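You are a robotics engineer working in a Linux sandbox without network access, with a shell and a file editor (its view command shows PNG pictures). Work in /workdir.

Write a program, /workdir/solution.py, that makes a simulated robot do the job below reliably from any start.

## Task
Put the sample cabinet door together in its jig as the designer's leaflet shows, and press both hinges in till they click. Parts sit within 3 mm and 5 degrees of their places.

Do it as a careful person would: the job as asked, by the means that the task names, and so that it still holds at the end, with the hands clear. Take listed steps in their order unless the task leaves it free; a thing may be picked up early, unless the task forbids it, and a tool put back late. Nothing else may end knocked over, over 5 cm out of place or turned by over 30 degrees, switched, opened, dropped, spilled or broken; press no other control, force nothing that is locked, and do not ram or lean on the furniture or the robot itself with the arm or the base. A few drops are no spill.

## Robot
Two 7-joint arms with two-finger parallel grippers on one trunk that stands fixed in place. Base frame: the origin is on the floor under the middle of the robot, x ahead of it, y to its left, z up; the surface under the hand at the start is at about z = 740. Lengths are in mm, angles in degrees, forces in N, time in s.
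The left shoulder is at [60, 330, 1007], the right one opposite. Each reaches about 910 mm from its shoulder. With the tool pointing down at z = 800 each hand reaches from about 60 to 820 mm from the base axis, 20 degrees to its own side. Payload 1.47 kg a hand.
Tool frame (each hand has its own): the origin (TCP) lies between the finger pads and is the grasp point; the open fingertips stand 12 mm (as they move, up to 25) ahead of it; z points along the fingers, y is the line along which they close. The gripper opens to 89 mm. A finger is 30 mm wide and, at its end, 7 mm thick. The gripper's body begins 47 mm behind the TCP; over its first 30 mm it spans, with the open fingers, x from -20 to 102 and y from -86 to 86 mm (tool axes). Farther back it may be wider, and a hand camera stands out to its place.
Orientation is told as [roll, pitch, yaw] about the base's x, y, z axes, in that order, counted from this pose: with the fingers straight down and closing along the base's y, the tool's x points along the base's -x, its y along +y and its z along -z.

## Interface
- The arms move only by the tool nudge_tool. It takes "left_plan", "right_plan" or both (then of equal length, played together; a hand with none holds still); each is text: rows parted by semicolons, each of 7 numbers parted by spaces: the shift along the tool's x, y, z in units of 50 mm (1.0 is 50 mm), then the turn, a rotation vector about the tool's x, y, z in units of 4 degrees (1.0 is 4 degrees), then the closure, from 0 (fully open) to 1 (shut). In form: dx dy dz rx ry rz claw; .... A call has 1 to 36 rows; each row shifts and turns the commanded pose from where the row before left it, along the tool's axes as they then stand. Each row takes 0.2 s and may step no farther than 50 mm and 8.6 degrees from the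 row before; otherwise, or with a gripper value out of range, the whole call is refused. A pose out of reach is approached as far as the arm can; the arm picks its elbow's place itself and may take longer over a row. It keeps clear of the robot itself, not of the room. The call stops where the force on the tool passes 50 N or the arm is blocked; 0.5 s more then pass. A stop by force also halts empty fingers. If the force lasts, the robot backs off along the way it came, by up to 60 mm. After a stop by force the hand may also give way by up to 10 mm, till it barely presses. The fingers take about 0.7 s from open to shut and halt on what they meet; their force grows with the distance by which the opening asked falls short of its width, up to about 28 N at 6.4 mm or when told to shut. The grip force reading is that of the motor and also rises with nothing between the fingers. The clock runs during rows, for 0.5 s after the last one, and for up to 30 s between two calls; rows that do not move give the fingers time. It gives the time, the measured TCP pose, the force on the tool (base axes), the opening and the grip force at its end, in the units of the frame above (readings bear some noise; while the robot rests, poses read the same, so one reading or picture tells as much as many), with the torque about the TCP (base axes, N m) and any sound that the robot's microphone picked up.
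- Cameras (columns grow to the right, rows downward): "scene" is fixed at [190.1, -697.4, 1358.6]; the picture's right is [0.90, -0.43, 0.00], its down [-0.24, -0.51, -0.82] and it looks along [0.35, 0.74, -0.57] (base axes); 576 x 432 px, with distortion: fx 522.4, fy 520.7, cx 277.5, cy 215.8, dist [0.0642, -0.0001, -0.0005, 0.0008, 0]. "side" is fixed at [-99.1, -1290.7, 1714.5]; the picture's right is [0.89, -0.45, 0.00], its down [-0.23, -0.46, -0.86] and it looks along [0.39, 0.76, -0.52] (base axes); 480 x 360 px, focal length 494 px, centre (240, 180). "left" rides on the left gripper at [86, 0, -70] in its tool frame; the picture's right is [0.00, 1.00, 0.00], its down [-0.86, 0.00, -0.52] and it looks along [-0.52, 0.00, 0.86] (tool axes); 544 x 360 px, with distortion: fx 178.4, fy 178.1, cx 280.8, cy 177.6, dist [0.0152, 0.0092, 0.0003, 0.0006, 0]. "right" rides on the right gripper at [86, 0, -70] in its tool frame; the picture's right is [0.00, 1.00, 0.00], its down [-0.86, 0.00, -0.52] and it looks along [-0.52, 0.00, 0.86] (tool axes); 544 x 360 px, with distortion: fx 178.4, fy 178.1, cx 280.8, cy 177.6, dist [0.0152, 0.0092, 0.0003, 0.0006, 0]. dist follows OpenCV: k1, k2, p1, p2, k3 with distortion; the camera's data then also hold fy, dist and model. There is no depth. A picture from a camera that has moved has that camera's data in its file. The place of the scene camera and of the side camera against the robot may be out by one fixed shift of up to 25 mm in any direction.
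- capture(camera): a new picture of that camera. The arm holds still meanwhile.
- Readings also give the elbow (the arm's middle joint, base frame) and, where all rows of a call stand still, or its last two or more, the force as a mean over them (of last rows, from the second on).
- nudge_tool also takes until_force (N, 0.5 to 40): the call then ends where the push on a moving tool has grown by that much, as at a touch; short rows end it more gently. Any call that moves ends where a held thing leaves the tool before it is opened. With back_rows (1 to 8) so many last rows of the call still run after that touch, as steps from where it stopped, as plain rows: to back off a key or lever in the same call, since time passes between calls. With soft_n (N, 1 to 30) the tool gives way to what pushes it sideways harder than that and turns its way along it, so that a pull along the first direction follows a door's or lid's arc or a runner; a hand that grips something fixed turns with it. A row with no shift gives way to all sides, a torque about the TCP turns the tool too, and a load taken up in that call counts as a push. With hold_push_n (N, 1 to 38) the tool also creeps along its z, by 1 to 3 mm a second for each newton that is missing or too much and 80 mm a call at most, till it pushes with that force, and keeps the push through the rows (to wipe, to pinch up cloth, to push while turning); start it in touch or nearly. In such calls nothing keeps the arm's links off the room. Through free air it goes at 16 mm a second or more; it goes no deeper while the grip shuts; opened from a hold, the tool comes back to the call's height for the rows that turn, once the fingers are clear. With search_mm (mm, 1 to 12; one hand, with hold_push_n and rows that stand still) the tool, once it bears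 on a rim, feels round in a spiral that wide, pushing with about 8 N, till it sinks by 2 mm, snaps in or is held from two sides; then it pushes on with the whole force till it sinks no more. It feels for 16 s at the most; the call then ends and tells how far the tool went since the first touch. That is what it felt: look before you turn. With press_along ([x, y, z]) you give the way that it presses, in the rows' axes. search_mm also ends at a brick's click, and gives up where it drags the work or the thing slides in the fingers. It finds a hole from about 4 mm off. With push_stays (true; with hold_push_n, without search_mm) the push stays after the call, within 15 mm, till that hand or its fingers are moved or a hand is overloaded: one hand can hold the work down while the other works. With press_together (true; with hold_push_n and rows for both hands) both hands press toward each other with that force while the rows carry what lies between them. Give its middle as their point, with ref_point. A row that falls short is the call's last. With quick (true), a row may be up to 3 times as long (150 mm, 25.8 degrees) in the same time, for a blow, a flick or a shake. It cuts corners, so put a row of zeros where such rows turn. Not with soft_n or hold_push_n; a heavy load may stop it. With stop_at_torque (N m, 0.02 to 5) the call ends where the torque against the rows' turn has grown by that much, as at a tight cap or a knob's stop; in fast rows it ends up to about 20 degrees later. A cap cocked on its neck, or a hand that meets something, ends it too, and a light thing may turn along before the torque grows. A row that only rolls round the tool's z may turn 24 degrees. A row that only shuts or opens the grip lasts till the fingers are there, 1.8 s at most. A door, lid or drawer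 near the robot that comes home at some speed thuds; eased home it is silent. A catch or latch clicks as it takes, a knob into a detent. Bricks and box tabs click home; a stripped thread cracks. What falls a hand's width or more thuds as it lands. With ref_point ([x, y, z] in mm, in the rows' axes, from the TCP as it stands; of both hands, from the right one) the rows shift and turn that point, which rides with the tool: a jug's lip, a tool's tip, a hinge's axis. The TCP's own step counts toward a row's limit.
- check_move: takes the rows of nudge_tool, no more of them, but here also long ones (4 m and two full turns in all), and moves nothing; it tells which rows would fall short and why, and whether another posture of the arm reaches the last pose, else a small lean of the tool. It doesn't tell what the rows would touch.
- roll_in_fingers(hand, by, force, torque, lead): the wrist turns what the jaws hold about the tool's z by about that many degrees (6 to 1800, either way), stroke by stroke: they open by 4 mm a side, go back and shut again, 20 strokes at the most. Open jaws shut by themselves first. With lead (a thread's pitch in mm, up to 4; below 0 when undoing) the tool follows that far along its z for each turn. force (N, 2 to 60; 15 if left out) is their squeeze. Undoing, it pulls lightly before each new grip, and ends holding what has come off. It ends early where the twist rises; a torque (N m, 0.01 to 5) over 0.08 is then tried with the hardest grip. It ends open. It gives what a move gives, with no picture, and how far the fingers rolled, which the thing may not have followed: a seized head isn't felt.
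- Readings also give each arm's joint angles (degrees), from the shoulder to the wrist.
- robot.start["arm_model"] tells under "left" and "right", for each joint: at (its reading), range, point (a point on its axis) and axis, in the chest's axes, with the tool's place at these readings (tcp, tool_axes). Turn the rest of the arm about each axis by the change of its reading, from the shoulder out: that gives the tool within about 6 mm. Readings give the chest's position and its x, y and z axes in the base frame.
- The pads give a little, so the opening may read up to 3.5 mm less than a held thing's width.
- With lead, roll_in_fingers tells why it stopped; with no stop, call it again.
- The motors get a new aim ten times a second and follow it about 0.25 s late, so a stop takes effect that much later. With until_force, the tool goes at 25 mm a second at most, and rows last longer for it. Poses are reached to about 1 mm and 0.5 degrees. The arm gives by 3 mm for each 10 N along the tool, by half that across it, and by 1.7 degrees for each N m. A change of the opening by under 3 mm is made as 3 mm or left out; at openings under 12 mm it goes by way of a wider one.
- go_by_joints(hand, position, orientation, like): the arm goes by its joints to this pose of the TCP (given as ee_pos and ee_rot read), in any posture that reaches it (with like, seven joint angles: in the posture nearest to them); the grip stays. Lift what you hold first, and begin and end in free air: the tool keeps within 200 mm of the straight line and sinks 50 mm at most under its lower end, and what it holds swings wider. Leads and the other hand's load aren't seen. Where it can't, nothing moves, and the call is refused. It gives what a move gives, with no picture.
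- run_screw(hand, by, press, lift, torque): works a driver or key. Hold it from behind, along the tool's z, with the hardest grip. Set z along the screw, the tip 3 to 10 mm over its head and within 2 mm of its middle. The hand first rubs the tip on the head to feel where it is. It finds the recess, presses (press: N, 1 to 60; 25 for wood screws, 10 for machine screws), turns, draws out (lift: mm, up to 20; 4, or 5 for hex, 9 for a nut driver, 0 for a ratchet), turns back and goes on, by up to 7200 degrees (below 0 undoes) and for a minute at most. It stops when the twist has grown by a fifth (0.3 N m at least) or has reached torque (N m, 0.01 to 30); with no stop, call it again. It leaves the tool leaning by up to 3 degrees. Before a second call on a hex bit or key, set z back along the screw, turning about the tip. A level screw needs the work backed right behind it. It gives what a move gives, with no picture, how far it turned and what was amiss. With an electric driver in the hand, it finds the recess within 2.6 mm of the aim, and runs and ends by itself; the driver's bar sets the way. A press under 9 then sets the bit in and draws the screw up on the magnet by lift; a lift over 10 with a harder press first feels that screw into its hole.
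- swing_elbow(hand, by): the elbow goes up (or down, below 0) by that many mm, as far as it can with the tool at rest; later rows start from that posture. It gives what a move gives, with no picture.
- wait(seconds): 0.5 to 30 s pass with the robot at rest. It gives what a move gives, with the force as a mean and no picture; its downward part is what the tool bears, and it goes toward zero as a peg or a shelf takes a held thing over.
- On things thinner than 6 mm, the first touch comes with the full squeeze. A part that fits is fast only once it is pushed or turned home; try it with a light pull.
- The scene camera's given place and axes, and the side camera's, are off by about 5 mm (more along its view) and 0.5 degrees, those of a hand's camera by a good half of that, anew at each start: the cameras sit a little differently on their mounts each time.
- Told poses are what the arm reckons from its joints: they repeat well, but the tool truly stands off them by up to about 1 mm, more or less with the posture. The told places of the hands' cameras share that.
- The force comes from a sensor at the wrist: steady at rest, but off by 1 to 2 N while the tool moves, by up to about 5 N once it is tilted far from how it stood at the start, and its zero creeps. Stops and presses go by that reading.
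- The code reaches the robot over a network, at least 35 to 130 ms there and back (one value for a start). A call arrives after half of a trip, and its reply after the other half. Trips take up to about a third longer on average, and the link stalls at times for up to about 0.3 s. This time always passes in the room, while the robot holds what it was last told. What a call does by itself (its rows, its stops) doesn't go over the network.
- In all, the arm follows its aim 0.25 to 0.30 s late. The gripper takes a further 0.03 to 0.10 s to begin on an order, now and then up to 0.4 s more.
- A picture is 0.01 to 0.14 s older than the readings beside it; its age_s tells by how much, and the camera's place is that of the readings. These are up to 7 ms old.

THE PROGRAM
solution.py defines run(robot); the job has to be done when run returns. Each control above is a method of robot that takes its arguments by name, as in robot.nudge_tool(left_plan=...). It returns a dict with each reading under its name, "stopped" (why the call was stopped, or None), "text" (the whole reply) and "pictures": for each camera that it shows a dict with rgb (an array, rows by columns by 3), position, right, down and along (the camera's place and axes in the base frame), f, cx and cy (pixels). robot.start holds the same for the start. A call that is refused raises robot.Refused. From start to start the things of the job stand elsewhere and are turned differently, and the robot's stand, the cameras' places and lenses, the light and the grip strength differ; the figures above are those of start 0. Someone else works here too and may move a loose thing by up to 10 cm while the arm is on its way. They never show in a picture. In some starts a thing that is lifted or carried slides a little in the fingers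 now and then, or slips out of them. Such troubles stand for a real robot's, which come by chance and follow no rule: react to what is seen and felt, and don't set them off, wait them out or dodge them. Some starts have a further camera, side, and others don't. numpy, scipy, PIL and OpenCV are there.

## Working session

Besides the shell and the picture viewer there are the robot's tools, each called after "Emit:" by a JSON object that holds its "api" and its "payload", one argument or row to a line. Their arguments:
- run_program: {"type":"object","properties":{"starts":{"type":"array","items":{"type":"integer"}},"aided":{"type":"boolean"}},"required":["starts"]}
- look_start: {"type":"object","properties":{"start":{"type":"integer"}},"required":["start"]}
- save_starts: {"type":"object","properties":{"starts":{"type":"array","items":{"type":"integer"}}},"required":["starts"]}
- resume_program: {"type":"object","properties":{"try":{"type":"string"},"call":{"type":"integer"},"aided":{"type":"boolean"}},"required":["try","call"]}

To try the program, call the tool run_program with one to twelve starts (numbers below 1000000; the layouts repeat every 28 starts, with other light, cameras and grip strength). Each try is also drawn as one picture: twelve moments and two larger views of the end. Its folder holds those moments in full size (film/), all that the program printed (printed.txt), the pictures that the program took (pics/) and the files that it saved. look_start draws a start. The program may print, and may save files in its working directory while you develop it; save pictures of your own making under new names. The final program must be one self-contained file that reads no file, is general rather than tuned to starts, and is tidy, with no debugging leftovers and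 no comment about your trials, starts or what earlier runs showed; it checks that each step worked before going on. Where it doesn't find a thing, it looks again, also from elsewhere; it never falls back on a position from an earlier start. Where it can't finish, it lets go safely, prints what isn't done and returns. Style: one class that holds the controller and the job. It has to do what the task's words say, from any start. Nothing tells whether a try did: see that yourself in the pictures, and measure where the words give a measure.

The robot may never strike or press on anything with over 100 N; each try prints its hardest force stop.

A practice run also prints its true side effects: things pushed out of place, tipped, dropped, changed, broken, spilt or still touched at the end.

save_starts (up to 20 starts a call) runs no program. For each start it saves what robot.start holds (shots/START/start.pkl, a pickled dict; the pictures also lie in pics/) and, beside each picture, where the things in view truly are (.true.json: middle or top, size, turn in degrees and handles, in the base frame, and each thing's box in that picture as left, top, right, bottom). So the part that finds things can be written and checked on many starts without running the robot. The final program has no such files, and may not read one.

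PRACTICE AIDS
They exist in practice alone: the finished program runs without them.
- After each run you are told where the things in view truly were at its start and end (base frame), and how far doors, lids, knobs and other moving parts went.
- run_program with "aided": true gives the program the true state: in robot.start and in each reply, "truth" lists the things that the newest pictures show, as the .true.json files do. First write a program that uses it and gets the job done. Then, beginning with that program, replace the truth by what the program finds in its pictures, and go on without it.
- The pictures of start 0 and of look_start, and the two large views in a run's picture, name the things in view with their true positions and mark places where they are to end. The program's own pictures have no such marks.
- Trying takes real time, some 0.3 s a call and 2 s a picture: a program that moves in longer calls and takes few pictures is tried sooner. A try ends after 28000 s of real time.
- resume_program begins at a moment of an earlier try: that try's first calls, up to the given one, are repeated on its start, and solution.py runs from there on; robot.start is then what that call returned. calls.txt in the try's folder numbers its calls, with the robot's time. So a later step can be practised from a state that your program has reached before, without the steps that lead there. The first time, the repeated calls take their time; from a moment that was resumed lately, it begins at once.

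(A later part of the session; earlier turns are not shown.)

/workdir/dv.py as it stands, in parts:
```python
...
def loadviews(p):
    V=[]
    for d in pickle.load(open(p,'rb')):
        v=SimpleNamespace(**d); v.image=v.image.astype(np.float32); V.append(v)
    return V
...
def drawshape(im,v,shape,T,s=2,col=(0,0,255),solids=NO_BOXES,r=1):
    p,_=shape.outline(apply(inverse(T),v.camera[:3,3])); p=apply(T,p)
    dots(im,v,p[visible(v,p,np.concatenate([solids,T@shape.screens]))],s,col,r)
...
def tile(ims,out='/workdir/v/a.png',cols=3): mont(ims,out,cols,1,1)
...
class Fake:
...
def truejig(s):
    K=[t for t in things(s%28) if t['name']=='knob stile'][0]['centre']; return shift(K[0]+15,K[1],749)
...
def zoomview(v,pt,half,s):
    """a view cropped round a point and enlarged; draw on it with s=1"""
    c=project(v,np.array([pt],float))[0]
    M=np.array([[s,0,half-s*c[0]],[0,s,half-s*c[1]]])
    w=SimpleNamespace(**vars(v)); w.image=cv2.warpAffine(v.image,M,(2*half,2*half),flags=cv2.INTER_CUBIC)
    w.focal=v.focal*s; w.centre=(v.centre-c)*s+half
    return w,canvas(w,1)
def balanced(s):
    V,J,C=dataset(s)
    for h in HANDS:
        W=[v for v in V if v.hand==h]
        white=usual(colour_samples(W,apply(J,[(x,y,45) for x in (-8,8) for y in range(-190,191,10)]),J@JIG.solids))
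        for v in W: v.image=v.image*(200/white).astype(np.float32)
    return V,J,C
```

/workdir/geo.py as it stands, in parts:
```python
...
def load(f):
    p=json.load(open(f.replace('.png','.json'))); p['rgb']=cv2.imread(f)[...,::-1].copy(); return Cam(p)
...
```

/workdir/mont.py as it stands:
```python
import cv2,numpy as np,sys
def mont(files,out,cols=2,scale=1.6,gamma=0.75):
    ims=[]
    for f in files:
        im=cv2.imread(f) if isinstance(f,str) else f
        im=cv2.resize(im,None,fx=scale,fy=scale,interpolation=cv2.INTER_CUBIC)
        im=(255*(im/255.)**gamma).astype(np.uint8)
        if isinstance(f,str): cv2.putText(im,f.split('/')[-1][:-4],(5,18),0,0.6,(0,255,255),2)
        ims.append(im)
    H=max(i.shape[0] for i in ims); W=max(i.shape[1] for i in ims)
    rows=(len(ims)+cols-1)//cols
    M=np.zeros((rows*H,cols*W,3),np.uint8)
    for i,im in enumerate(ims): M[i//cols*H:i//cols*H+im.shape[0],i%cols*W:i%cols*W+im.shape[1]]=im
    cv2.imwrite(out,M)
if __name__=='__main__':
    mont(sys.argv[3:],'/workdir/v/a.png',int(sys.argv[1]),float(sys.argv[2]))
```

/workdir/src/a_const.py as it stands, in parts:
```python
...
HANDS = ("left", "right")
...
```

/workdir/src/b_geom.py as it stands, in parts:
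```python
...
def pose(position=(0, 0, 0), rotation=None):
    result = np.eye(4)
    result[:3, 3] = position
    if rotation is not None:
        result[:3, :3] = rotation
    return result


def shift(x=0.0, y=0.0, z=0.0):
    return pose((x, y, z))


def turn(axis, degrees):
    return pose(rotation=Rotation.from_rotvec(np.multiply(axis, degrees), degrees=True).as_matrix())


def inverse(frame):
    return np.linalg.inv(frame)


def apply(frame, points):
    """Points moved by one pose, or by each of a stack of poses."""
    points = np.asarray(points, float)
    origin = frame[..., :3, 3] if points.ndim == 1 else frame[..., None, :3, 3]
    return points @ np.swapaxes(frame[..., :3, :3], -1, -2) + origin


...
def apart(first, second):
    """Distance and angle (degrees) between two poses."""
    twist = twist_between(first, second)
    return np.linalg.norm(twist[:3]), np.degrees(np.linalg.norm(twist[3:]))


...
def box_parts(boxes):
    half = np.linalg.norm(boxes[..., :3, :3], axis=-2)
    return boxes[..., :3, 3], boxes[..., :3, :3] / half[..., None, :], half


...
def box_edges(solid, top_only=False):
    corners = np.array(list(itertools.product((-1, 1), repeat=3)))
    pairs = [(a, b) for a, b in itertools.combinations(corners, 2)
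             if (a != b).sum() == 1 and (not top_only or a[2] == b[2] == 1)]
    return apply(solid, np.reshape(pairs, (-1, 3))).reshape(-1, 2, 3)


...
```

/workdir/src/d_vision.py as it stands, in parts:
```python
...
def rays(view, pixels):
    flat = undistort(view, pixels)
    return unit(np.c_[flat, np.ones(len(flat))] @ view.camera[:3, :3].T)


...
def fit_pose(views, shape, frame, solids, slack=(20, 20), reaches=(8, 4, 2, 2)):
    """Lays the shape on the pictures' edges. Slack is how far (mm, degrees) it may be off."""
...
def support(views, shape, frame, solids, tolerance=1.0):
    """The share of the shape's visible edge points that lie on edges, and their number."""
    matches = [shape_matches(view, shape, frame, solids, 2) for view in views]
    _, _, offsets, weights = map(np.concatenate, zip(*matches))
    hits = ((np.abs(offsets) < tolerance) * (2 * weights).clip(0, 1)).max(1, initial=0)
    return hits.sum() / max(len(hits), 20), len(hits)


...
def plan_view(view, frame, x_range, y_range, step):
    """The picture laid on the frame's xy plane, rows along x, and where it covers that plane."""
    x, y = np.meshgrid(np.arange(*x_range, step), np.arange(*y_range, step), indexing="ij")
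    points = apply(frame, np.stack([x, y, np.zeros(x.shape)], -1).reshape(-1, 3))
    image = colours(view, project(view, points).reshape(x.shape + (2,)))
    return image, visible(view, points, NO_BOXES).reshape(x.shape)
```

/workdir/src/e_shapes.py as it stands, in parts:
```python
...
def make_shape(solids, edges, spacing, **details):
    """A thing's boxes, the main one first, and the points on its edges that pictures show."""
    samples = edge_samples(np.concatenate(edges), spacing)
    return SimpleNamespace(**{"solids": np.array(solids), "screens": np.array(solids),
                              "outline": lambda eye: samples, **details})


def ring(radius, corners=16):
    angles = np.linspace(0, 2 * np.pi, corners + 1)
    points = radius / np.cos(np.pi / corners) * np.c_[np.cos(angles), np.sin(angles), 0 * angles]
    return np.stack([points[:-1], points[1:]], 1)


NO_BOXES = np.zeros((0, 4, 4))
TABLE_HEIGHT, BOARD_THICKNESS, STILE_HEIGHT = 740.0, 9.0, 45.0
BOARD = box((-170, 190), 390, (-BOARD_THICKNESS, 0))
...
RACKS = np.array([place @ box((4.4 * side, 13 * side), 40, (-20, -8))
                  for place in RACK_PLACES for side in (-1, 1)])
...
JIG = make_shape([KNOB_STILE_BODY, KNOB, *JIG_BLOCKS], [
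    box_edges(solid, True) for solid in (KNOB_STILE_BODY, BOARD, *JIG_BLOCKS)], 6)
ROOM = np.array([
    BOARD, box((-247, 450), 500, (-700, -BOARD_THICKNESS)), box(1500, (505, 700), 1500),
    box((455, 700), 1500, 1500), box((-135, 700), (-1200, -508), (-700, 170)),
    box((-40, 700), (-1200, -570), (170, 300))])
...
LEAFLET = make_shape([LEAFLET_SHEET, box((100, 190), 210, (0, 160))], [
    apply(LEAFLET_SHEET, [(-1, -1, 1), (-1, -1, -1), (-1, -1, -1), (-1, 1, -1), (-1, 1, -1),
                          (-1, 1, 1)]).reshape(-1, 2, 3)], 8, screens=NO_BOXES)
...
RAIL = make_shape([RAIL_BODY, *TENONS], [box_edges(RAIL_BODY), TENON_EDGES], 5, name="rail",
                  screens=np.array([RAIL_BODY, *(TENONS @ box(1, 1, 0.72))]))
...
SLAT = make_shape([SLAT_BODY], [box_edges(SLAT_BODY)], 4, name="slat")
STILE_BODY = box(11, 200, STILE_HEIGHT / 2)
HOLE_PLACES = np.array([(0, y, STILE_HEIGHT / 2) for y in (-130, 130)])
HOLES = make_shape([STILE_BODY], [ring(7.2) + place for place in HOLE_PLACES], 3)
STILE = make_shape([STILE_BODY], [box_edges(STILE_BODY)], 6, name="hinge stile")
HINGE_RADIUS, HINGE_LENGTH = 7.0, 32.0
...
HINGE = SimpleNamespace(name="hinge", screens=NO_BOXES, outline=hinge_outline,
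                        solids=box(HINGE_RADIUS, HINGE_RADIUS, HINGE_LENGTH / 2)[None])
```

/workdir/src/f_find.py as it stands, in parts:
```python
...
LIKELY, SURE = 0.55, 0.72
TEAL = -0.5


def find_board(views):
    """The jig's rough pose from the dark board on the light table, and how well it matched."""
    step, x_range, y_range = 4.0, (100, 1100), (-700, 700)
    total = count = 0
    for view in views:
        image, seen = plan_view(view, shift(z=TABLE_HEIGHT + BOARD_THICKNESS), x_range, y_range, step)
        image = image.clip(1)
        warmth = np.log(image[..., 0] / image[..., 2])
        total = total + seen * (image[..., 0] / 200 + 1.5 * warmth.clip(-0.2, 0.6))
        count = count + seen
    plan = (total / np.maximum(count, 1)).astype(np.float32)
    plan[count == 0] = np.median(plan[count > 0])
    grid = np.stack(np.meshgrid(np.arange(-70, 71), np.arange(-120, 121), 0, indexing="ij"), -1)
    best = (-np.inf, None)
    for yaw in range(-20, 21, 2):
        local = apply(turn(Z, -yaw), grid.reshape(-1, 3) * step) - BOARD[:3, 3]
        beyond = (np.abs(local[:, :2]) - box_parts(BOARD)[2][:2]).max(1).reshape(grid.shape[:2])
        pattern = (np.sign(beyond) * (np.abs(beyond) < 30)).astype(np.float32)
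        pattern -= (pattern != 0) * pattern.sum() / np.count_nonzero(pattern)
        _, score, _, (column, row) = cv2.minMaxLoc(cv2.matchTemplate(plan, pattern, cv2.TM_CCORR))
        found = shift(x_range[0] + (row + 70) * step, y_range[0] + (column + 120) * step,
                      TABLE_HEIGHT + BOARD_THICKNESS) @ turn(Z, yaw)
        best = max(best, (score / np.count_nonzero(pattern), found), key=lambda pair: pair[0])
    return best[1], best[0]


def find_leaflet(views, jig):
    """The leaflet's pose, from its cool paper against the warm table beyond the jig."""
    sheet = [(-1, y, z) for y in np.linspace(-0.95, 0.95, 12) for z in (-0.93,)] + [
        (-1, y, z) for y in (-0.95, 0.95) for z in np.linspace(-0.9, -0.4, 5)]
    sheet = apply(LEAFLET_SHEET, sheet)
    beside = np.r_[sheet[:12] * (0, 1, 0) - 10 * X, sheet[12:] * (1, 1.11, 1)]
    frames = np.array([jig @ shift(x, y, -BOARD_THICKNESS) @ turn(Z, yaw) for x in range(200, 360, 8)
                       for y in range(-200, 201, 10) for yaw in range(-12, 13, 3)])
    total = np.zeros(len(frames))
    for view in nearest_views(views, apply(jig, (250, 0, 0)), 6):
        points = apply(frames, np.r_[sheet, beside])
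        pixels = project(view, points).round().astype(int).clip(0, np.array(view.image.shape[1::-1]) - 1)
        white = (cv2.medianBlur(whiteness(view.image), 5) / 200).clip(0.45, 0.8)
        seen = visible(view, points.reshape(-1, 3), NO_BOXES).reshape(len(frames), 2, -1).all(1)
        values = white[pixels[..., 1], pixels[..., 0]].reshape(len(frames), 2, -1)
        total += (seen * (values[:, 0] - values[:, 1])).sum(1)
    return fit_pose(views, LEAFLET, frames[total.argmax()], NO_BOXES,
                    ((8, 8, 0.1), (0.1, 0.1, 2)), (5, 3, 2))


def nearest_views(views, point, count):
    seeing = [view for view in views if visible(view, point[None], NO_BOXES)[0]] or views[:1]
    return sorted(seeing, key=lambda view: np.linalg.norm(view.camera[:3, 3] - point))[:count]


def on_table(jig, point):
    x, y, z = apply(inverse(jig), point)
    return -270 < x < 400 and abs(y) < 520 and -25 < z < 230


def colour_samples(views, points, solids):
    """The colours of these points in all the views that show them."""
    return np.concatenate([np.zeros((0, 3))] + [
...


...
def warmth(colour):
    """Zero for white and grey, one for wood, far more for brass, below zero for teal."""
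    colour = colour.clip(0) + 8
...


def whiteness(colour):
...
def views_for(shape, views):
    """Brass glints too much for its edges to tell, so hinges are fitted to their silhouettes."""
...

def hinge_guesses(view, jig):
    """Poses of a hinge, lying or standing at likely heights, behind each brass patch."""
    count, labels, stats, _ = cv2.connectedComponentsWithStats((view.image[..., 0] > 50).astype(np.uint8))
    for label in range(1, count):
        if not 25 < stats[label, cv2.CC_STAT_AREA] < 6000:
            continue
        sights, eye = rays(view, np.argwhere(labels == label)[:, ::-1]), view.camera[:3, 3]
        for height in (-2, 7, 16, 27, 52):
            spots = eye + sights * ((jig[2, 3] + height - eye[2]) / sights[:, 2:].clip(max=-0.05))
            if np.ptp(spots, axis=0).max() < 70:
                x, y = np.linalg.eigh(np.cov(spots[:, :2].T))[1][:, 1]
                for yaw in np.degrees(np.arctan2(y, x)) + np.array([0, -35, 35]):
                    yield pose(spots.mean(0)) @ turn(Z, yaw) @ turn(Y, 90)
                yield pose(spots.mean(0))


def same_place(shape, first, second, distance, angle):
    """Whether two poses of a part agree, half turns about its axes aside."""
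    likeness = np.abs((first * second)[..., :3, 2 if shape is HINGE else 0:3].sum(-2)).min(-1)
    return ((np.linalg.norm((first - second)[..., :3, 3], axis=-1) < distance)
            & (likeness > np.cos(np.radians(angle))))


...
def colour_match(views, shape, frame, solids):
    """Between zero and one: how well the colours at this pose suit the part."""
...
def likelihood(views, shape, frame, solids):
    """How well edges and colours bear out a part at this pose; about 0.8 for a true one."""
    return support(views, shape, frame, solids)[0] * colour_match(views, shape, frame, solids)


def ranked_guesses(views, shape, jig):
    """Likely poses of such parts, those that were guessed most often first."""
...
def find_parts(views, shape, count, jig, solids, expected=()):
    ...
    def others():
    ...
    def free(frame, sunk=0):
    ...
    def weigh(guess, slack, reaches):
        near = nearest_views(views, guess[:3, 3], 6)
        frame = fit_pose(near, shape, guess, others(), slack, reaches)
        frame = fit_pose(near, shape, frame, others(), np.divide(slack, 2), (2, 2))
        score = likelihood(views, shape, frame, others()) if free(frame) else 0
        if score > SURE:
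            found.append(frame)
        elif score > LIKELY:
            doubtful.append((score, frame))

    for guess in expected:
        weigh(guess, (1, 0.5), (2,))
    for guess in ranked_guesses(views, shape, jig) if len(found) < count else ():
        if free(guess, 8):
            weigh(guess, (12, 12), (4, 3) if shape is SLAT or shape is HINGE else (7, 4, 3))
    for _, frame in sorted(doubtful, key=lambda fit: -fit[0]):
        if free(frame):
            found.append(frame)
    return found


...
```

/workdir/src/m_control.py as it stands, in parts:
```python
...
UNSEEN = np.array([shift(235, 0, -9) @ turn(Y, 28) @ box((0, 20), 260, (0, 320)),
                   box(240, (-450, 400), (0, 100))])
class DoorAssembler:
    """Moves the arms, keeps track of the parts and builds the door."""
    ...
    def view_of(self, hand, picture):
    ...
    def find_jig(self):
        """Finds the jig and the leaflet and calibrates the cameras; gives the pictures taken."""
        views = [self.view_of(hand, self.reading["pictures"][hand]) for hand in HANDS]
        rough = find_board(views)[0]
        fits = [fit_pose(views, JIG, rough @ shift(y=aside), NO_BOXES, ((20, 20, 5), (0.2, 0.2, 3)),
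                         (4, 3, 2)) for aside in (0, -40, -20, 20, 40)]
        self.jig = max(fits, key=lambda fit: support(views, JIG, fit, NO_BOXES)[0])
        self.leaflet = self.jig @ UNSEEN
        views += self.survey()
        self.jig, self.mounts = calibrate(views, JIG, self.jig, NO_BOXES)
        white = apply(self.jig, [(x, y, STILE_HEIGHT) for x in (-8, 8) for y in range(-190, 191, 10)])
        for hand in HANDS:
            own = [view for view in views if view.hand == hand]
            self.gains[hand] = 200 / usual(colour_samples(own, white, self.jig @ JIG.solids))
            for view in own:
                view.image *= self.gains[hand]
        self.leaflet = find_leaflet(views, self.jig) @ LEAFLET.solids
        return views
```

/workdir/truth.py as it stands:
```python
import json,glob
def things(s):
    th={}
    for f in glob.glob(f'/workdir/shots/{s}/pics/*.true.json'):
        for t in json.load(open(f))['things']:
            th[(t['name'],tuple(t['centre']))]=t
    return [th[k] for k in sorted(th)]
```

```bash
cd /workdir; python3 - <<'E'
s=open('dv.py').read()
s=s.replace("def balanced(s):\n","def balanced(s):\n    R=sorted(glob.glob(f'/workdir/runs/0[01][09]_start{s}/cal.pkl'))\n    if R:\n        J,C,_,_=pickle.load(open(R[-1],'rb')); return loadviews(R[-1].replace('cal.pkl','views.pkl')),J,C\n")
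open('dv.py','w').write(s)
E
export OMP_NUM_THREADS=1; time ( python3 t1.py 10 12 13 14 15 16 17 18 19 > v/o1 2>&1 & python3 t1.py 20 21 22 23 24 25 26 27 > v/o2 2>&1; wait ); cat v/o1 v/o2
```

```text
10 | e [-1.4  1.5] | m [0.  0.6] | e [-0.1  0. ] | H 0.72/0.8 -0.35 [0.4 0. ] | H 0.70/0.7 0.13 [0. 0.]
12 | e [3.3 0. ] | m [0. 1.] | e [0. 0.] | H 0.79/0.8 -0.25 [-0.2  0. ] | H 0.71/1.3 0.25 [ 0.  -0.3]
13 | e [0.  1.1] | e [0. 0.] | m [0.2 0. ] | H 0.68/1.1 0.14 [ 0.  -0.2] | H 0.62/1.1 0.55 [0.  1.5]
14 | m [2.5 0. ] | e [0. 0.] | e [0. 0.] | H 0.74/0.9 0.06 [0.  0.1] | H 0.85/1.5 0.23 [ 0. -1.]
15 | m [0. 0.] | e [-0.3  0. ] | e [0.  1.6] | H 0.73/0.9 0.06 [0.  0.3] | H 0.81/0.8 0.07 [ 0. -0.]
16 | e [-0.3  0. ] | e [0.  0.8] | m [0.  4.7] | H 0.84/1.2 0.12 [ 0.  -0.1] | H 0.62/1.4 -0.04 [0. 0.]
17 MISSING barrel | e [0.  0.9] | e [0. 1.] | m [0.7 0. ] | H 0.72/1.9 0.14 [ 0.  -0.6]
18 | FAR hinge stile 36.8 | m [0.  0.7] | e [ 0.  -0.1] | e [-0.3  0.3] | H 0.79/1.5 0.15 [ 0.  -0.1] | H 0.86/1.5 0.12 [0. 0.]
19 MISSING barrel | e [ 0.  -1.3] | m [0.  1.7] | e [0. 1.] | H 0.75/1.3 0.19 [ 0.  -0.6]
20 | e [-0.1  0.3] | e [ 4.2 -0.1] | m [0.8 0. ] | H 0.76/1.1 -0.08 [0. 0.] | H 0.78/0.8 0.09 [0.  0.1]
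21 MISSING hinge stile | m [0. 2.] | e [-0.3  0. ] | e [0.  0.3] | H 0.74/1.2 0.10 [ 0.  -0.2] | H 0.74/1.2 0.07 [0.  0.2]
22 | e [0. 0.] | e [0.  1.6] | m [4.6 0. ] | H 0.85/1.5 -0.04 [-0.   0.1] | H 0.84/1.9 0.09 [0. 0.]
23 | e [ 0.  -0.1] | e [0.  1.7] | m [0.  2.2] | H 0.76/0.4 -0.10 [0.2 0. ] | H 0.86/0.8 -0.40 [0.5 0. ]
24 | m [0.  0.5] | e [ 0.  -0.3] | e [0.  1.7] | H 0.83/0.4 -0.04 [0. 0.] | H 0.74/0.4 -0.05 [-0.2  0.1]
25 | e [-0.7  0. ] | e [ 0.  -0.1] | m [1. 0.] | H 0.72/1.0 -0.12 [0. 0.] | H 0.73/1.4 -0.20 [0.1 0. ]
26 MISSING rail | e [ 0.  -1.5] | m [0.  0.4] | H 0.77/0.2 0.03 [0.  0.4] | H 0.66/1.2 -0.01 [0. 0.]
27 | FAR hinge stile 2.4 | FAR beadboard slat 2.4 | e [0. 0.] | e [ 0.5 -0.2] | m [0.  0.3] | H 0.74/1.5 -0.34 [0.3 0. ] | H 0.77/2.0 0.03 [0. 0.]
real	1m12.711s
user	1m56.810s
sys	0m6.862s
```

```bash
cd /workdir; cat > t2.py <<'E'
exec(open('dv.py').read())
ims=[]
for s,name,idx,half,sc in ((18,'hinge stile',0,200,1.2),(21,'hinge stile',0,200,1.2),(19,'barrel',0,200,4),(26,'end rail',1,200,2.5)):
    V,J,C=balanced(s); L,P=pickle.load(open(f'v/parts{s}.pkl','rb'))
    t=[t for t in things(s) if name in t['name']][idx]; pt=np.array(t['centre'],float)
    for v in nearest_views(V,pt,5)[::2] if name!='hinge stile' else nearest_views(V,pt,3):
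        w,im=zoomview(v,pt,half,sc)
        for n,r,_ in P:
            if n=='hinge stile': drawshape(im,w,STILE,r,1)
        ims.append(im)
tile(ims,cols=3)
E
python3 t2.py
```

```text
(no output)
```

View /workdir/v/a.png

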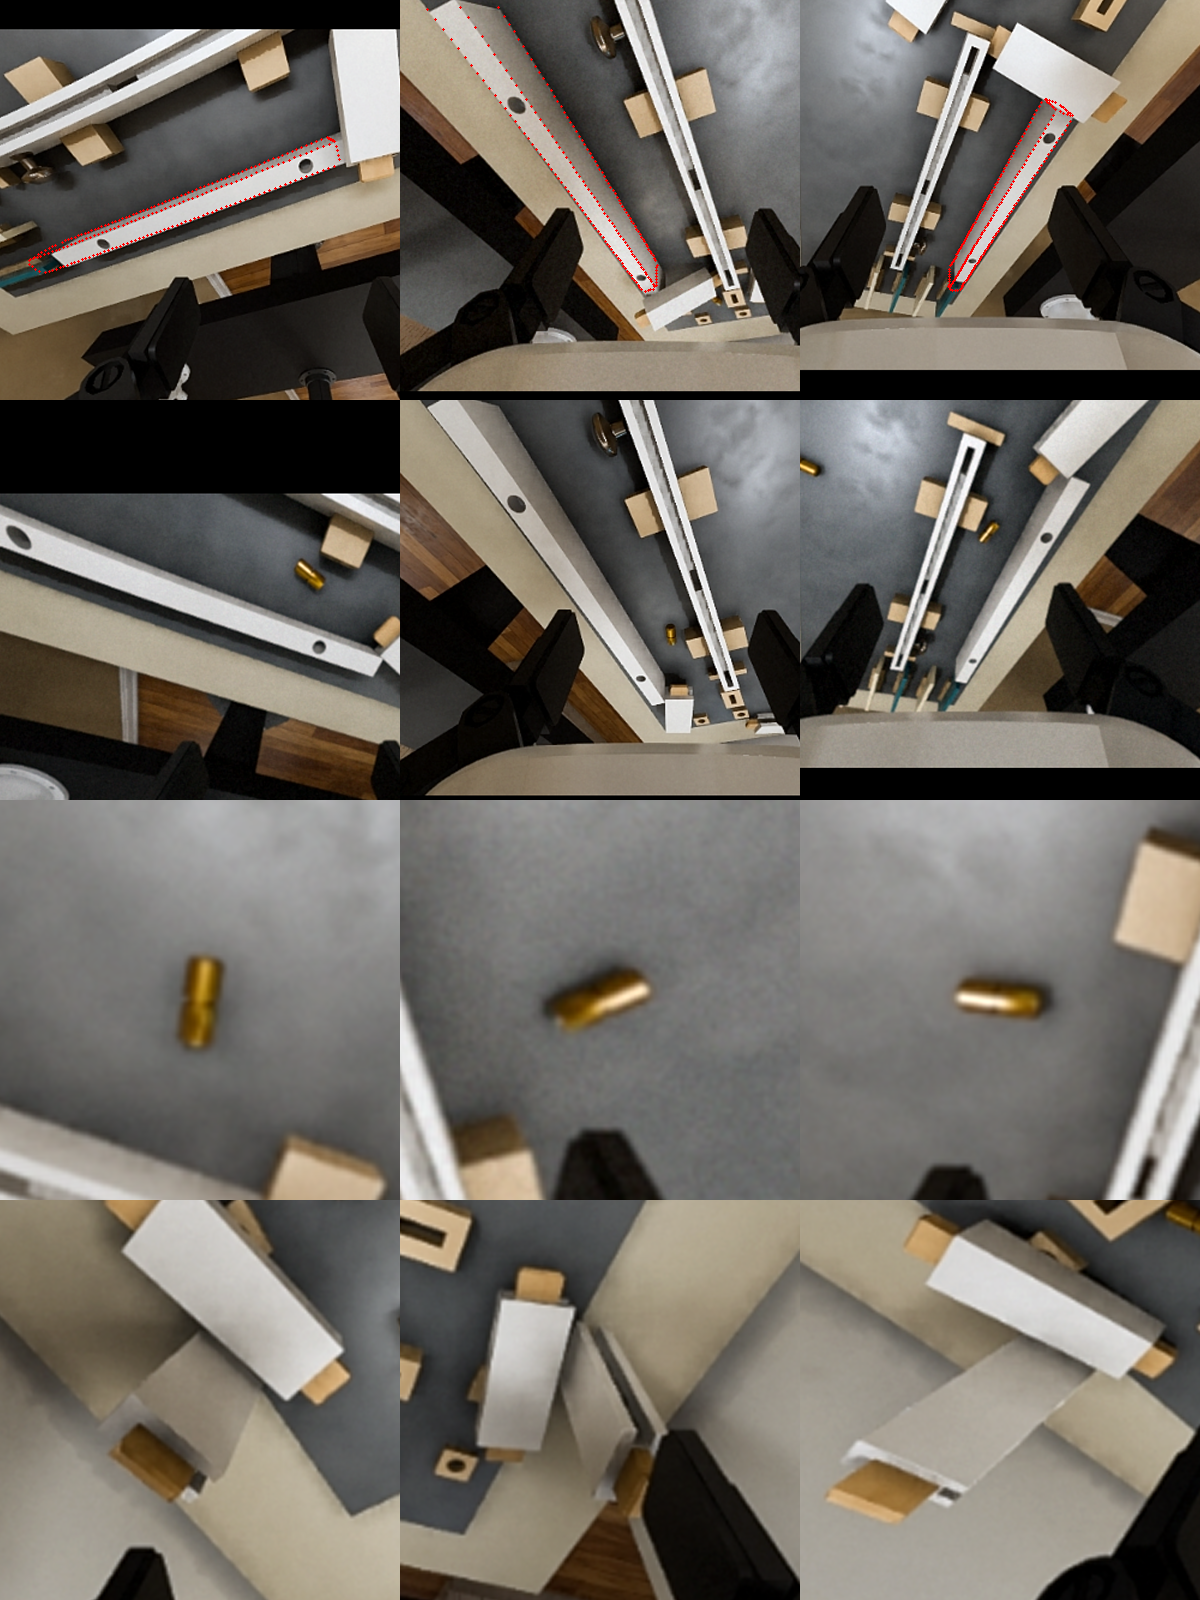

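```bash
cd /workdir; cat > t2.py <<'E'
exec(open('dv.py').read())
s=19
V,J,C=balanced(s); L,P=pickle.load(open(f'v/parts{s}.pkl','rb'))
so=np.concatenate([J@np.concatenate([JIG.solids,RACKS,ROOM[:2]]),L@LEAFLET.solids]+[r@dict(rail=RAIL,slat=SLAT,hinge=HINGE).get(n,STILE).solids for n,r,_ in P if n!='hinge'])
W=views_for(HINGE,V); G=ranked_guesses(W,HINGE,J)
for t in [t for t in things(s) if 'barrel' in t['name']]:
    pt=np.array(t['centre'],float)
    for i,g in enumerate(G):
        if np.linalg.norm(g[:3,3]-pt)<7 and i<60:
            f=fit_pose(nearest_views(W,pt,6),HINGE,g,so,(12,12),(4,3,2,2)); print(i,(g[:3,3]-pt),(f[:3,3]-pt),f[:3,2],support(W,HINGE,f,so),colour_match(W,HINGE,f,so))
    print()
# holes
for s in (0,2,3,4,5,6,7):
    V,J,C=balanced(s); L,P=pickle.load(open(f'v/parts{s}.pkl','rb'))
    r=[r for n,r,_ in P if n=='hinge stile'][0]
    r=fit_pose(V,STILE,r,NO_BOXES,(3,3),(2,2,2))
    r=max([r@turn(Y,180),r],key=lambda q:q[2,2]); o=[]
    for y in (-1,1):
        best=None
        for yy in (125,130,135,140,145,150):
          for rad in (6.5,7,7.5):
            H=make_shape([STILE_BODY],[ring(rad)+(0,0,22.5)],1.5,screens=NO_BOXES)
            f=fit_pose(nearest_views(V,apply(r,(0,y*yy,22)),4),H,r@shift(0,y*yy),NO_BOXES,((3,3,.01),.01),(3,2,2))
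            sc=support(nearest_views(V,f[:3,3],4),H,f,NO_BOXES,.3)[0]
            if best is None or sc>best[0]: best=(sc,rad,apply(inverse(r),f[:3,3]))
        o.append(best)
    print(s,o)
E
python3 t2.py
```

```text
1 [-0.5  -0.48 -0.7 ] [-0.16 -0.77 -0.09] [-0.98 -0.18 -0.06] (0.5012157876989735, 335) 0.9856717237201519
5 [-4.66 -0.25 -0.7 ] [-0.19 -0.75 -0.11] [-0.98 -0.19 -0.06] (0.5183147817294099, 335) 0.9865765124247409
6 [-4.66 -0.25 -0.7 ] [ -7.93  -1.52 -13.68] [-0.05 -0.04  1.  ] (0.5105137465521693, 120) 1
9 [-4.66 -0.25 -0.7 ] [-0.06 -0.73 -0.08] [-0.99 -0.15 -0.08] (0.5104218714234487, 328) 0.9827365864748137
13 [-0.5  -0.48 -0.7 ] [-0.14 -0.19 -1.05] [-0.95 -0.28  0.1 ] (0.49329238070086356, 336) 0.9795465001082047
15 [ 3.    1.33 -0.7 ] [  7.78   1.35 -13.92] [0.05 0.03 1.  ] (0.3642526277030508, 120) 0.9299648404866456
21 [-0.5  -0.48 -0.7 ] [-0.08 -0.78 -0.02] [-0.99 -0.13 -0.1 ] (0.49969708688419173, 324) 0.9780924273438286
39 [-4.66 -0.25 -0.7 ] [-2.46  8.78 -0.43] [-0.5  -0.86  0.07] (0.13088546410582202, 334) 0.42316239576630577
50 [-3.77 -2.51 -0.7 ] [ -0.89 -10.83   0.79] [-0.68  0.71 -0.16] (0.12805095801367605, 337) 0.42934257984242397

0 [ 1.44 -0.97 -0.7 ] [ 0.91 -0.56 -0.68] [-0.83  0.53  0.19] (0.7468888910851259, 435) 1
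2 [ 1.44 -0.97 -0.7 ] [-2.1   1.6  -0.39] [ 0.03 -0.19  0.98] (0.21584034703841815, 307) 0.9885203095517541
3 [ 1.44 -0.97 -0.7 ] [ 0.97 -0.57 -0.75] [-0.83  0.52  0.2 ] (0.7564477657530165, 434) 1
4 [ 1.44 -0.97 -0.7 ] [ 0.83 -0.54 -0.74] [-0.81  0.58  0.08] (0.718337646377948, 436) 1

0 [(0.71875, 6.5, array([   0.16, -130.06,   -0.  ])), (0.7109375, 7, array([ -0.08, 129.94,  -0.  ]))]
2 [(0.7734375, 6.5, array([   0.  , -129.63,   -0.  ])), (0.9375, 7, array([  0.08, 129.78,  -0.  ]))]
3 [(0.6875, 6.5, array([   0.05, -129.68,   -0.  ])), (0.75, 7, array([ -0.16, 130.1 ,  -0.  ]))]
4 [(0.9375, 7, array([  -0.02, -129.84,   -0.  ])), (0.703125, 7, array([  0.02, 129.86,   0.  ]))]
5 [(0.609375, 7, array([  -0.03, -130.89,   -0.  ])), (0.71875, 7, array([ -0.05, 130.18,  -0.  ]))]
6 [(0.7421875, 6.5, array([  -0.14, -129.67,   -0.  ])), (0.734375, 6.5, array([  0.02, 129.72,  -0.  ]))]
7 [(0.59375, 6.5, array([   0.01, -130.14,    0.  ])), (0.7265625, 7, array([  0.02, 130.4 ,  -0.  ]))]
```

```bash
cd /workdir; python3 - <<'E'
p='src/f_find.py'; s=open(p).read()
a=s.index('def find_board(views):'); b=s.index('def find_leaflet')
s=s[:a]+'''def plan_matches(views, height, measure, solid, border, yaws, step):
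    """Poses, best first, at which a plan of the views measures high on the box and low round it."""
    x_range, y_range = (0, 1200), (-800, 800)
    total = count = 0
    for view in views:
        image, seen = plan_view(view, shift(z=height), x_range, y_range, step)
        total, count = total + seen * measure(image.clip(0)), count + seen
    plan = (total / np.maximum(count, 1)).astype(np.float32)
    plan[count == 0] = np.median(plan[count > 0])
    middle, _, half = box_parts(solid)
    size = int((np.hypot(*half[:2]) + border) / step)
    grid = step * np.stack(np.meshgrid(*[np.arange(-size, size + 1)] * 2, 0, indexing="ij"), -1)
    matches = []
    for yaw in yaws:
        beyond = (np.abs(apply(turn(Z, -yaw), grid[:, :, 0]))[..., :2] - half[:2]).max(-1)
        pattern = (-np.sign(beyond) * (np.abs(beyond) < border)).astype(np.float32)
        pattern -= (pattern != 0) * pattern.sum() / np.count_nonzero(pattern)
        scores = cv2.matchTemplate(plan, pattern / np.count_nonzero(pattern), cv2.TM_CCORR)
        for _ in range(3):
            _, score, _, (column, row) = cv2.minMaxLoc(scores)
            cv2.circle(scores, (column, row), int(50 / step), float(scores.min()), -1)
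            matches.append((score, shift(x_range[0] + (row + size) * step,
                                         y_range[0] + (column + size) * step, height)
                            @ turn(Z, yaw) @ pose(-middle - half * Z)))
    return [frame for _, frame in sorted(matches, key=lambda match: -match[0])]


def find_board(views):
    """The jig's rough pose, from the dark board on the light table."""
    rough = plan_matches(views, TABLE_HEIGHT + BOARD_THICKNESS,
                         lambda image: -image[..., 0] / 200 - 0.6 * warmth(image).clip(-0.5, 1.5),
                         BOARD, 30, range(-20, 21, 2), 4.0)[0]
    fits = [fit_pose(views, JIG, rough @ shift(y=aside), NO_BOXES, ((20, 20, 5), (0.2, 0.2, 3)),
                     (4, 3, 2)) for aside in (0, -40, -20, 20, 40)]
    return max(fits, key=lambda fit: support(views, JIG, fit, NO_BOXES)[0])


'''+s[b:]
a=s.index('def hinge_guesses'); b=s.index('def same_place')
s=s[:a]+'''def patch_spots(view, mask, heights):
    """The points that each small patch of the mask would cover at each of the heights."""
    count, labels, stats, _ = cv2.connectedComponentsWithStats(mask.astype(np.uint8))
    for label in range(1, count):
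        if 25 < stats[label, cv2.CC_STAT_AREA] < 6000:
            sights, eye = rays(view, np.argwhere(labels == label)[:, ::-1]), view.camera[:3, 3]
            for height in heights:
                spots = eye + sights * ((height - eye[2]) / sights[:, 2:].clip(max=-0.05))
                if np.ptp(spots, axis=0).max() < 70:
                    yield spots


def hinge_guesses(view, jig):
    """Poses of a hinge, lying or standing at likely heights, behind each brass patch."""
    for spots in patch_spots(view, view.image[..., 0] > 50, jig[2, 3] + np.array([-2, 7, 16, 27, 52])):
        x, y = np.linalg.eigh(np.cov(spots[:, :2].T))[1][:, 1]
        for yaw in np.degrees(np.arctan2(y, x)) + np.array([0, -35, 35]):
            yield pose(spots.mean(0)) @ turn(Z, yaw) @ turn(Y, 90)
        yield pose(spots.mean(0))


def standing_guesses(views, shape, jig):
    """Poses of a stile that stands on its edge, or of a rail that stands on a tenon."""
    if shape is STILE:
        return plan_matches(views, jig[2, 3] + STILE_HEIGHT, lambda image: whiteness(image).clip(60, 180),
                            STILE_BODY, 12, range(-90, 90, 3), 3.0)[:12]
    if shape is not RAIL:
        return []
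    tenons = [spots.mean(0) for view in views
              for spots in patch_spots(view, warmth(view.image) > WOOD, jig[2, 3] + np.array([125, 135]))
              if on_table(jig, spots.mean(0))]
    woods = [warmth(colour_samples(views, tenon[None], NO_BOXES)) > WOOD for tenon in tenons]
    order = np.argsort([-wood.sum() / (len(wood) + 2) for wood in woods])
    return [pose(tenons[index] - 62.5 * Z) @ turn(Z, yaw) for index in order[:6] for yaw in range(0, 180, 30)]


def holes_up(views, frame, solids):
    """The stile's pose slid and turned over till its two holes lie on those in the pictures."""
    frames = [frame @ turn(Y, over) @ shift(y=along) for over in (0, 180) for along in range(-60, 61, 3)]
    scores = [support(views, HOLES, guess, solids, 1.5)[0] for guess in frames]
    if max(scores) < 0.45:
        return min(frame, frame @ turn(Y, 180), key=lambda guess: guess[2, 2])
    return frames[np.argmax(scores)]


'''+s[b:]
s=s.replace('TEAL = -0.5','TEAL, WOOD = -0.5, 1.5')
s=s.replace('''    return support(views, shape, frame, solids)[0] * colour_match(views, shape, frame, solids)''','''    edges = support(views, shape, frame, solids, 1.5 if shape is HINGE else 1.0)[0]
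    return edges * colour_match(views, shape, frame, solids)''')
s=s.replace('''        frame = fit_pose(near, shape, frame, others(), np.divide(slack, 2), (2, 2))
''','''        if shape is STILE and free(frame):
            frame = holes_up(near, frame, others())
        frame = fit_pose(near, shape, frame, others(), np.divide(slack, 2), (2, 2))
''')
s=s.replace('''    for guess in ranked_guesses(views, shape, jig) if len(found) < count else ():
        if free(guess, 8):
            weigh(guess, (12, 12), (4, 3) if shape is SLAT or shape is HINGE else (7, 4, 3))
''','''    for source in (ranked_guesses, standing_guesses)[::-1 if shape is STILE else 1]:
        for guess in source(views, shape, jig) if len(found) < count else ():
            if free(guess, 8):
                weigh(guess, (12, 12), (4, 3) if shape is SLAT or shape is HINGE else (7, 4, 3))
''')
open(p,'w').write(s)
p='src/e_shapes.py'; s=open(p).read()
s=s.replace('''HOLES = make_shape([STILE_BODY], [ring(7.2) + place for place in HOLE_PLACES], 3)
STILE = make_shape([STILE_BODY], [box_edges(STILE_BODY)], 6, name="hinge stile")''','''HOLE_EDGES = np.concatenate([ring(7.0) + place for place in HOLE_PLACES])
HOLES = make_shape([STILE_BODY], [HOLE_EDGES], 3)
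STILE = make_shape([STILE_BODY], [box_edges(STILE_BODY), HOLE_EDGES], 6, name="hinge stile")''')
open(p,'w').write(s)
p='src/m_control.py'; s=open(p).read()
a=s.index('        rough = find_board'); b=s.index('        self.leaflet = self.jig @ UNSEEN')
s=s[:a]+'        self.jig = find_board(views)\n'+s[b:]
open(p,'w').write(s)
E
cat > t2.py <<'E'
exec(open('dv.py').read())
E=[]
for s in range(28):
    A=DoorAssembler(Fake(s)); V=[A.view_of(h,A.reading['pictures'][h]) for h in HANDS]
    t0=time.time(); J=find_board(V); E.append(apart(J,truejig(s)))
print(np.array(E).T.round(1),time.time()-t0)
E
export OMP_NUM_THREADS=1; python3 t2.py; time ( python3 t1.py `seq 0 13` > v/o1 2>&1 & python3 t1.py `seq 14 27` > v/o2 2>&1; wait ); cat v/o1 v/o2 | sed 's/ | [em] \[[^]]*\]//g; s/ \[[^]]*\]//g'
```

```text
0Traceback (most recent call last):
  File "/workdir/t1.py", line 8, in <module>
    R=find_parts(V,shape,n,J,so,exp); T=[t for t in things(s) if name in t['name']]
  File "/workdir/src/f_find.py", line 303, in find_parts
    for guess in source(views, shape, jig) if len(found) < count else ():
                 ~~~~~~^^^^^^^^^^^^^^^^^^^
  File "/workdir/src/f_find.py", line 198, in standing_guesses
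    return plan_matches(views, jig[2, 3] + STILE_HEIGHT, lambda image: whiteness(image).clip(60, 180),
           ~~~~~~~~~~~~^^^^^^^^^^^^^^^^^^^^^^^^^^^^^^^^^^^^^^^^^^^^^^^^^^^^^^^^^^^^^^^^^^^^^^^^^^^^^^^
                        STILE_BODY, 12, range(-90, 90, 3), 3.0)[:12]
                        ^^^^^^^^^^^^^^^^^^^^^^^^^^^^^^^^^^^^^^^
  File "/workdir/src/f_find.py", line 26, in plan_matches
    scores = cv2.matchTemplate(plan, pattern / np.count_nonzero(pattern), cv2.TM_CCORR)
cv2.error: OpenCV(4.12.0) /io/opencv/modules/imgproc/src/templmatch.cpp:1168: error: (-215:Assertion failed) (depth == CV_8U || depth == CV_32F) && type == _templ.type() && _img.dims() <= 2 in function 'matchTemplate'

14Traceback (most recent call last):
  File "/workdir/t1.py", line 8, in <module>
    R=find_parts(V,shape,n,J,so,exp); T=[t for t in things(s) if name in t['name']]
  File "/workdir/src/f_find.py", line 303, in find_parts
    for guess in source(views, shape, jig) if len(found) < count else ():
                 ~~~~~~^^^^^^^^^^^^^^^^^^^
  File "/workdir/src/f_find.py", line 198, in standing_guesses
    return plan_matches(views, jig[2, 3] + STILE_HEIGHT, lambda image: whiteness(image).clip(60, 180),
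           ~~~~~~~~~~~~^^^^^^^^^^^^^^^^^^^^^^^^^^^^^^^^^^^^^^^^^^^^^^^^^^^^^^^^^^^^^^^^^^^^^^^^^^^^^^^
                        STILE_BODY, 12, range(-90, 90, 3), 3.0)[:12]
                        ^^^^^^^^^^^^^^^^^^^^^^^^^^^^^^^^^^^^^^^
  File "/workdir/src/f_find.py", line 26, in plan_matches
    scores = cv2.matchTemplate(plan, pattern / np.count_nonzero(pattern), cv2.TM_CCORR)
cv2.error: OpenCV(4.12.0) /io/opencv/modules/imgproc/src/templmatch.cpp:1168: error: (-215:Assertion failed) (depth == CV_8U || depth == CV_32F) && type == _templ.type() && _img.dims() <= 2 in function 'matchTemplate'
Traceback (most recent call last):
  File "/workdir/t2.py", line 5, in <module>
    t0=time.time(); J=find_board(V); E.append(apart(J,truejig(s)))
                      ~~~~~~~~~~^^^
  File "/workdir/src/f_find.py", line 38, in find_board
    rough = plan_matches(views, TABLE_HEIGHT + BOARD_THICKNESS,
            ~~~~~~~~~~~~^^^^^^^^^^^^^^^^^^^^^^^^^^^^^^^^^^^^^^^
  File "/workdir/src/f_find.py", line 26, in plan_matches
    scores = cv2.matchTemplate(plan, pattern / np.count_nonzero(pattern), cv2.TM_CCORR)
cv2.error: OpenCV(4.12.0) /io/opencv/modules/imgproc/src/templmatch.cpp:1168: error: (-215:Assertion failed) (depth == CV_8U || depth == CV_32F) && type == _templ.type() && _img.dims() <= 2 in function 'matchTemplate'


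real	0m2.550s
user	0m3.189s
sys	0m1.315s
```

```bash
cd /workdir; sed -i 's|pattern / np.count_nonzero(pattern), cv2|pattern / np.count_nonzero(pattern).astype(np.float32), cv2|' src/f_find.py; python3 - <<'E'
p='/workdir/src/f_find.py'; s=open(p).read()
s=s.replace('''        pattern = (-np.sign(beyond) * (np.abs(beyond) < border)).astype(np.float32)
        pattern -= (pattern != 0) * pattern.sum() / np.count_nonzero(pattern)
        scores = cv2.matchTemplate(plan, pattern / np.count_nonzero(pattern).astype(np.float32), cv2.TM_CCORR)
''','''        band = np.abs(beyond) < border
        pattern = band * (np.sign(beyond[band]).mean() - np.sign(beyond)) / band.sum()
        scores = cv2.matchTemplate(plan, pattern.astype(np.float32), cv2.TM_CCORR)
''')
open(p,'w').write(s)
E
export OMP_NUM_THREADS=1; python3 t2.py; time ( python3 t1.py `seq 0 13` > v/o1 2>&1 & python3 t1.py `seq 14 27` > v/o2 2>&1; wait ); cat v/o1 v/o2 | sed 's/ | [em] \[[^]]*\]//g; s/ \[[^]]*\]//g'
```

```text
[[4.3 4.5 3.5 6.  7.6 4.7 5.9 2.8 2.4 5.9 5.5 1.1 6.1 6.3 5.8 3.8 1.3 5.  4.2 3.8 8.2 7.5 9.  5.2 4.  4.3 4.1 6.2]
 [0.8 0.6 0.1 0.1 1.  0.2 0.3 0.8 0.4 0.4 0.4 0.5 0.4 0.3 0.4 0.4 0.8 0.8 0.4 0.3 0.1 0.7 0.2 0.2 0.5 0.5 0.3 0.4]] 0.36924242973327637
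0 | H 0.78/0.8 0.01 | H 0.78/1.6 0.02
1 MISSING barrel | H 0.79/1.4 -0.05
2 MISSING barrel | H 0.84/0.7 0.11
3 | H 0.80/1.6 0.17 | H 0.88/2.3 0.08
4 | H 0.76/0.7 -0.04 | H 0.71/1.6 0.02
5 | H 0.85/1.0 0.09 | H 0.88/1.0 0.14
6 | H 0.89/1.0 0.10 | H 0.91/1.8 -0.03
7 | H 0.89/0.4 0.01 | H 0.75/1.0 0.05
8 | H 0.79/0.9 -0.07 | H 0.72/1.1 0.09
9 | H 0.83/1.0 0.14 | H 0.86/0.4 -0.03
10 | H 0.75/0.8 -0.35 | H 0.73/0.6 0.00
11 | H 0.91/0.5 0.07 | H 0.92/0.8 0.06
12 | H 0.81/1.0 0.11 | H 0.87/0.8 -0.25
13 | H 0.79/0.9 0.10 | H 0.73/1.1 0.55
14 | H 0.87/0.9 0.06 | H 0.94/1.5 0.23
15 | H 0.84/0.9 0.06 | H 0.90/0.8 0.07
16 | H 0.91/1.2 0.12 | H 0.74/0.6 -0.03
17 MISSING barrel | H 0.82/1.9 0.14
18 | H 0.87/1.5 0.15 | H 0.89/1.5 0.12
19 | H 0.91/1.3 0.19 | H 0.68/0.8 -0.04
20 | H 0.85/1.1 -0.08 | H 0.82/0.8 0.09
21 | H 0.85/1.5 0.12 | H 0.91/1.2 0.10
22 | H 0.90/1.5 -0.04 | H 0.93/1.9 0.09
23 | H 0.82/1.0 0.04 | H 0.87/0.8 -0.40
24 | H 0.87/0.4 -0.04 | H 0.83/0.4 -0.05
25 | H 0.76/1.0 -0.12 | H 0.82/1.0 0.08
26 | H 0.85/0.2 0.03 | H 0.80/1.3 -0.04
27 | FAR hinge stile 2.3 | FAR beadboard slat 2.4 | H 0.84/1.5 -0.34 | H 0.80/2.0 0.03
real	2m23.079s
user	3m38.870s
sys	0m16.456s
```

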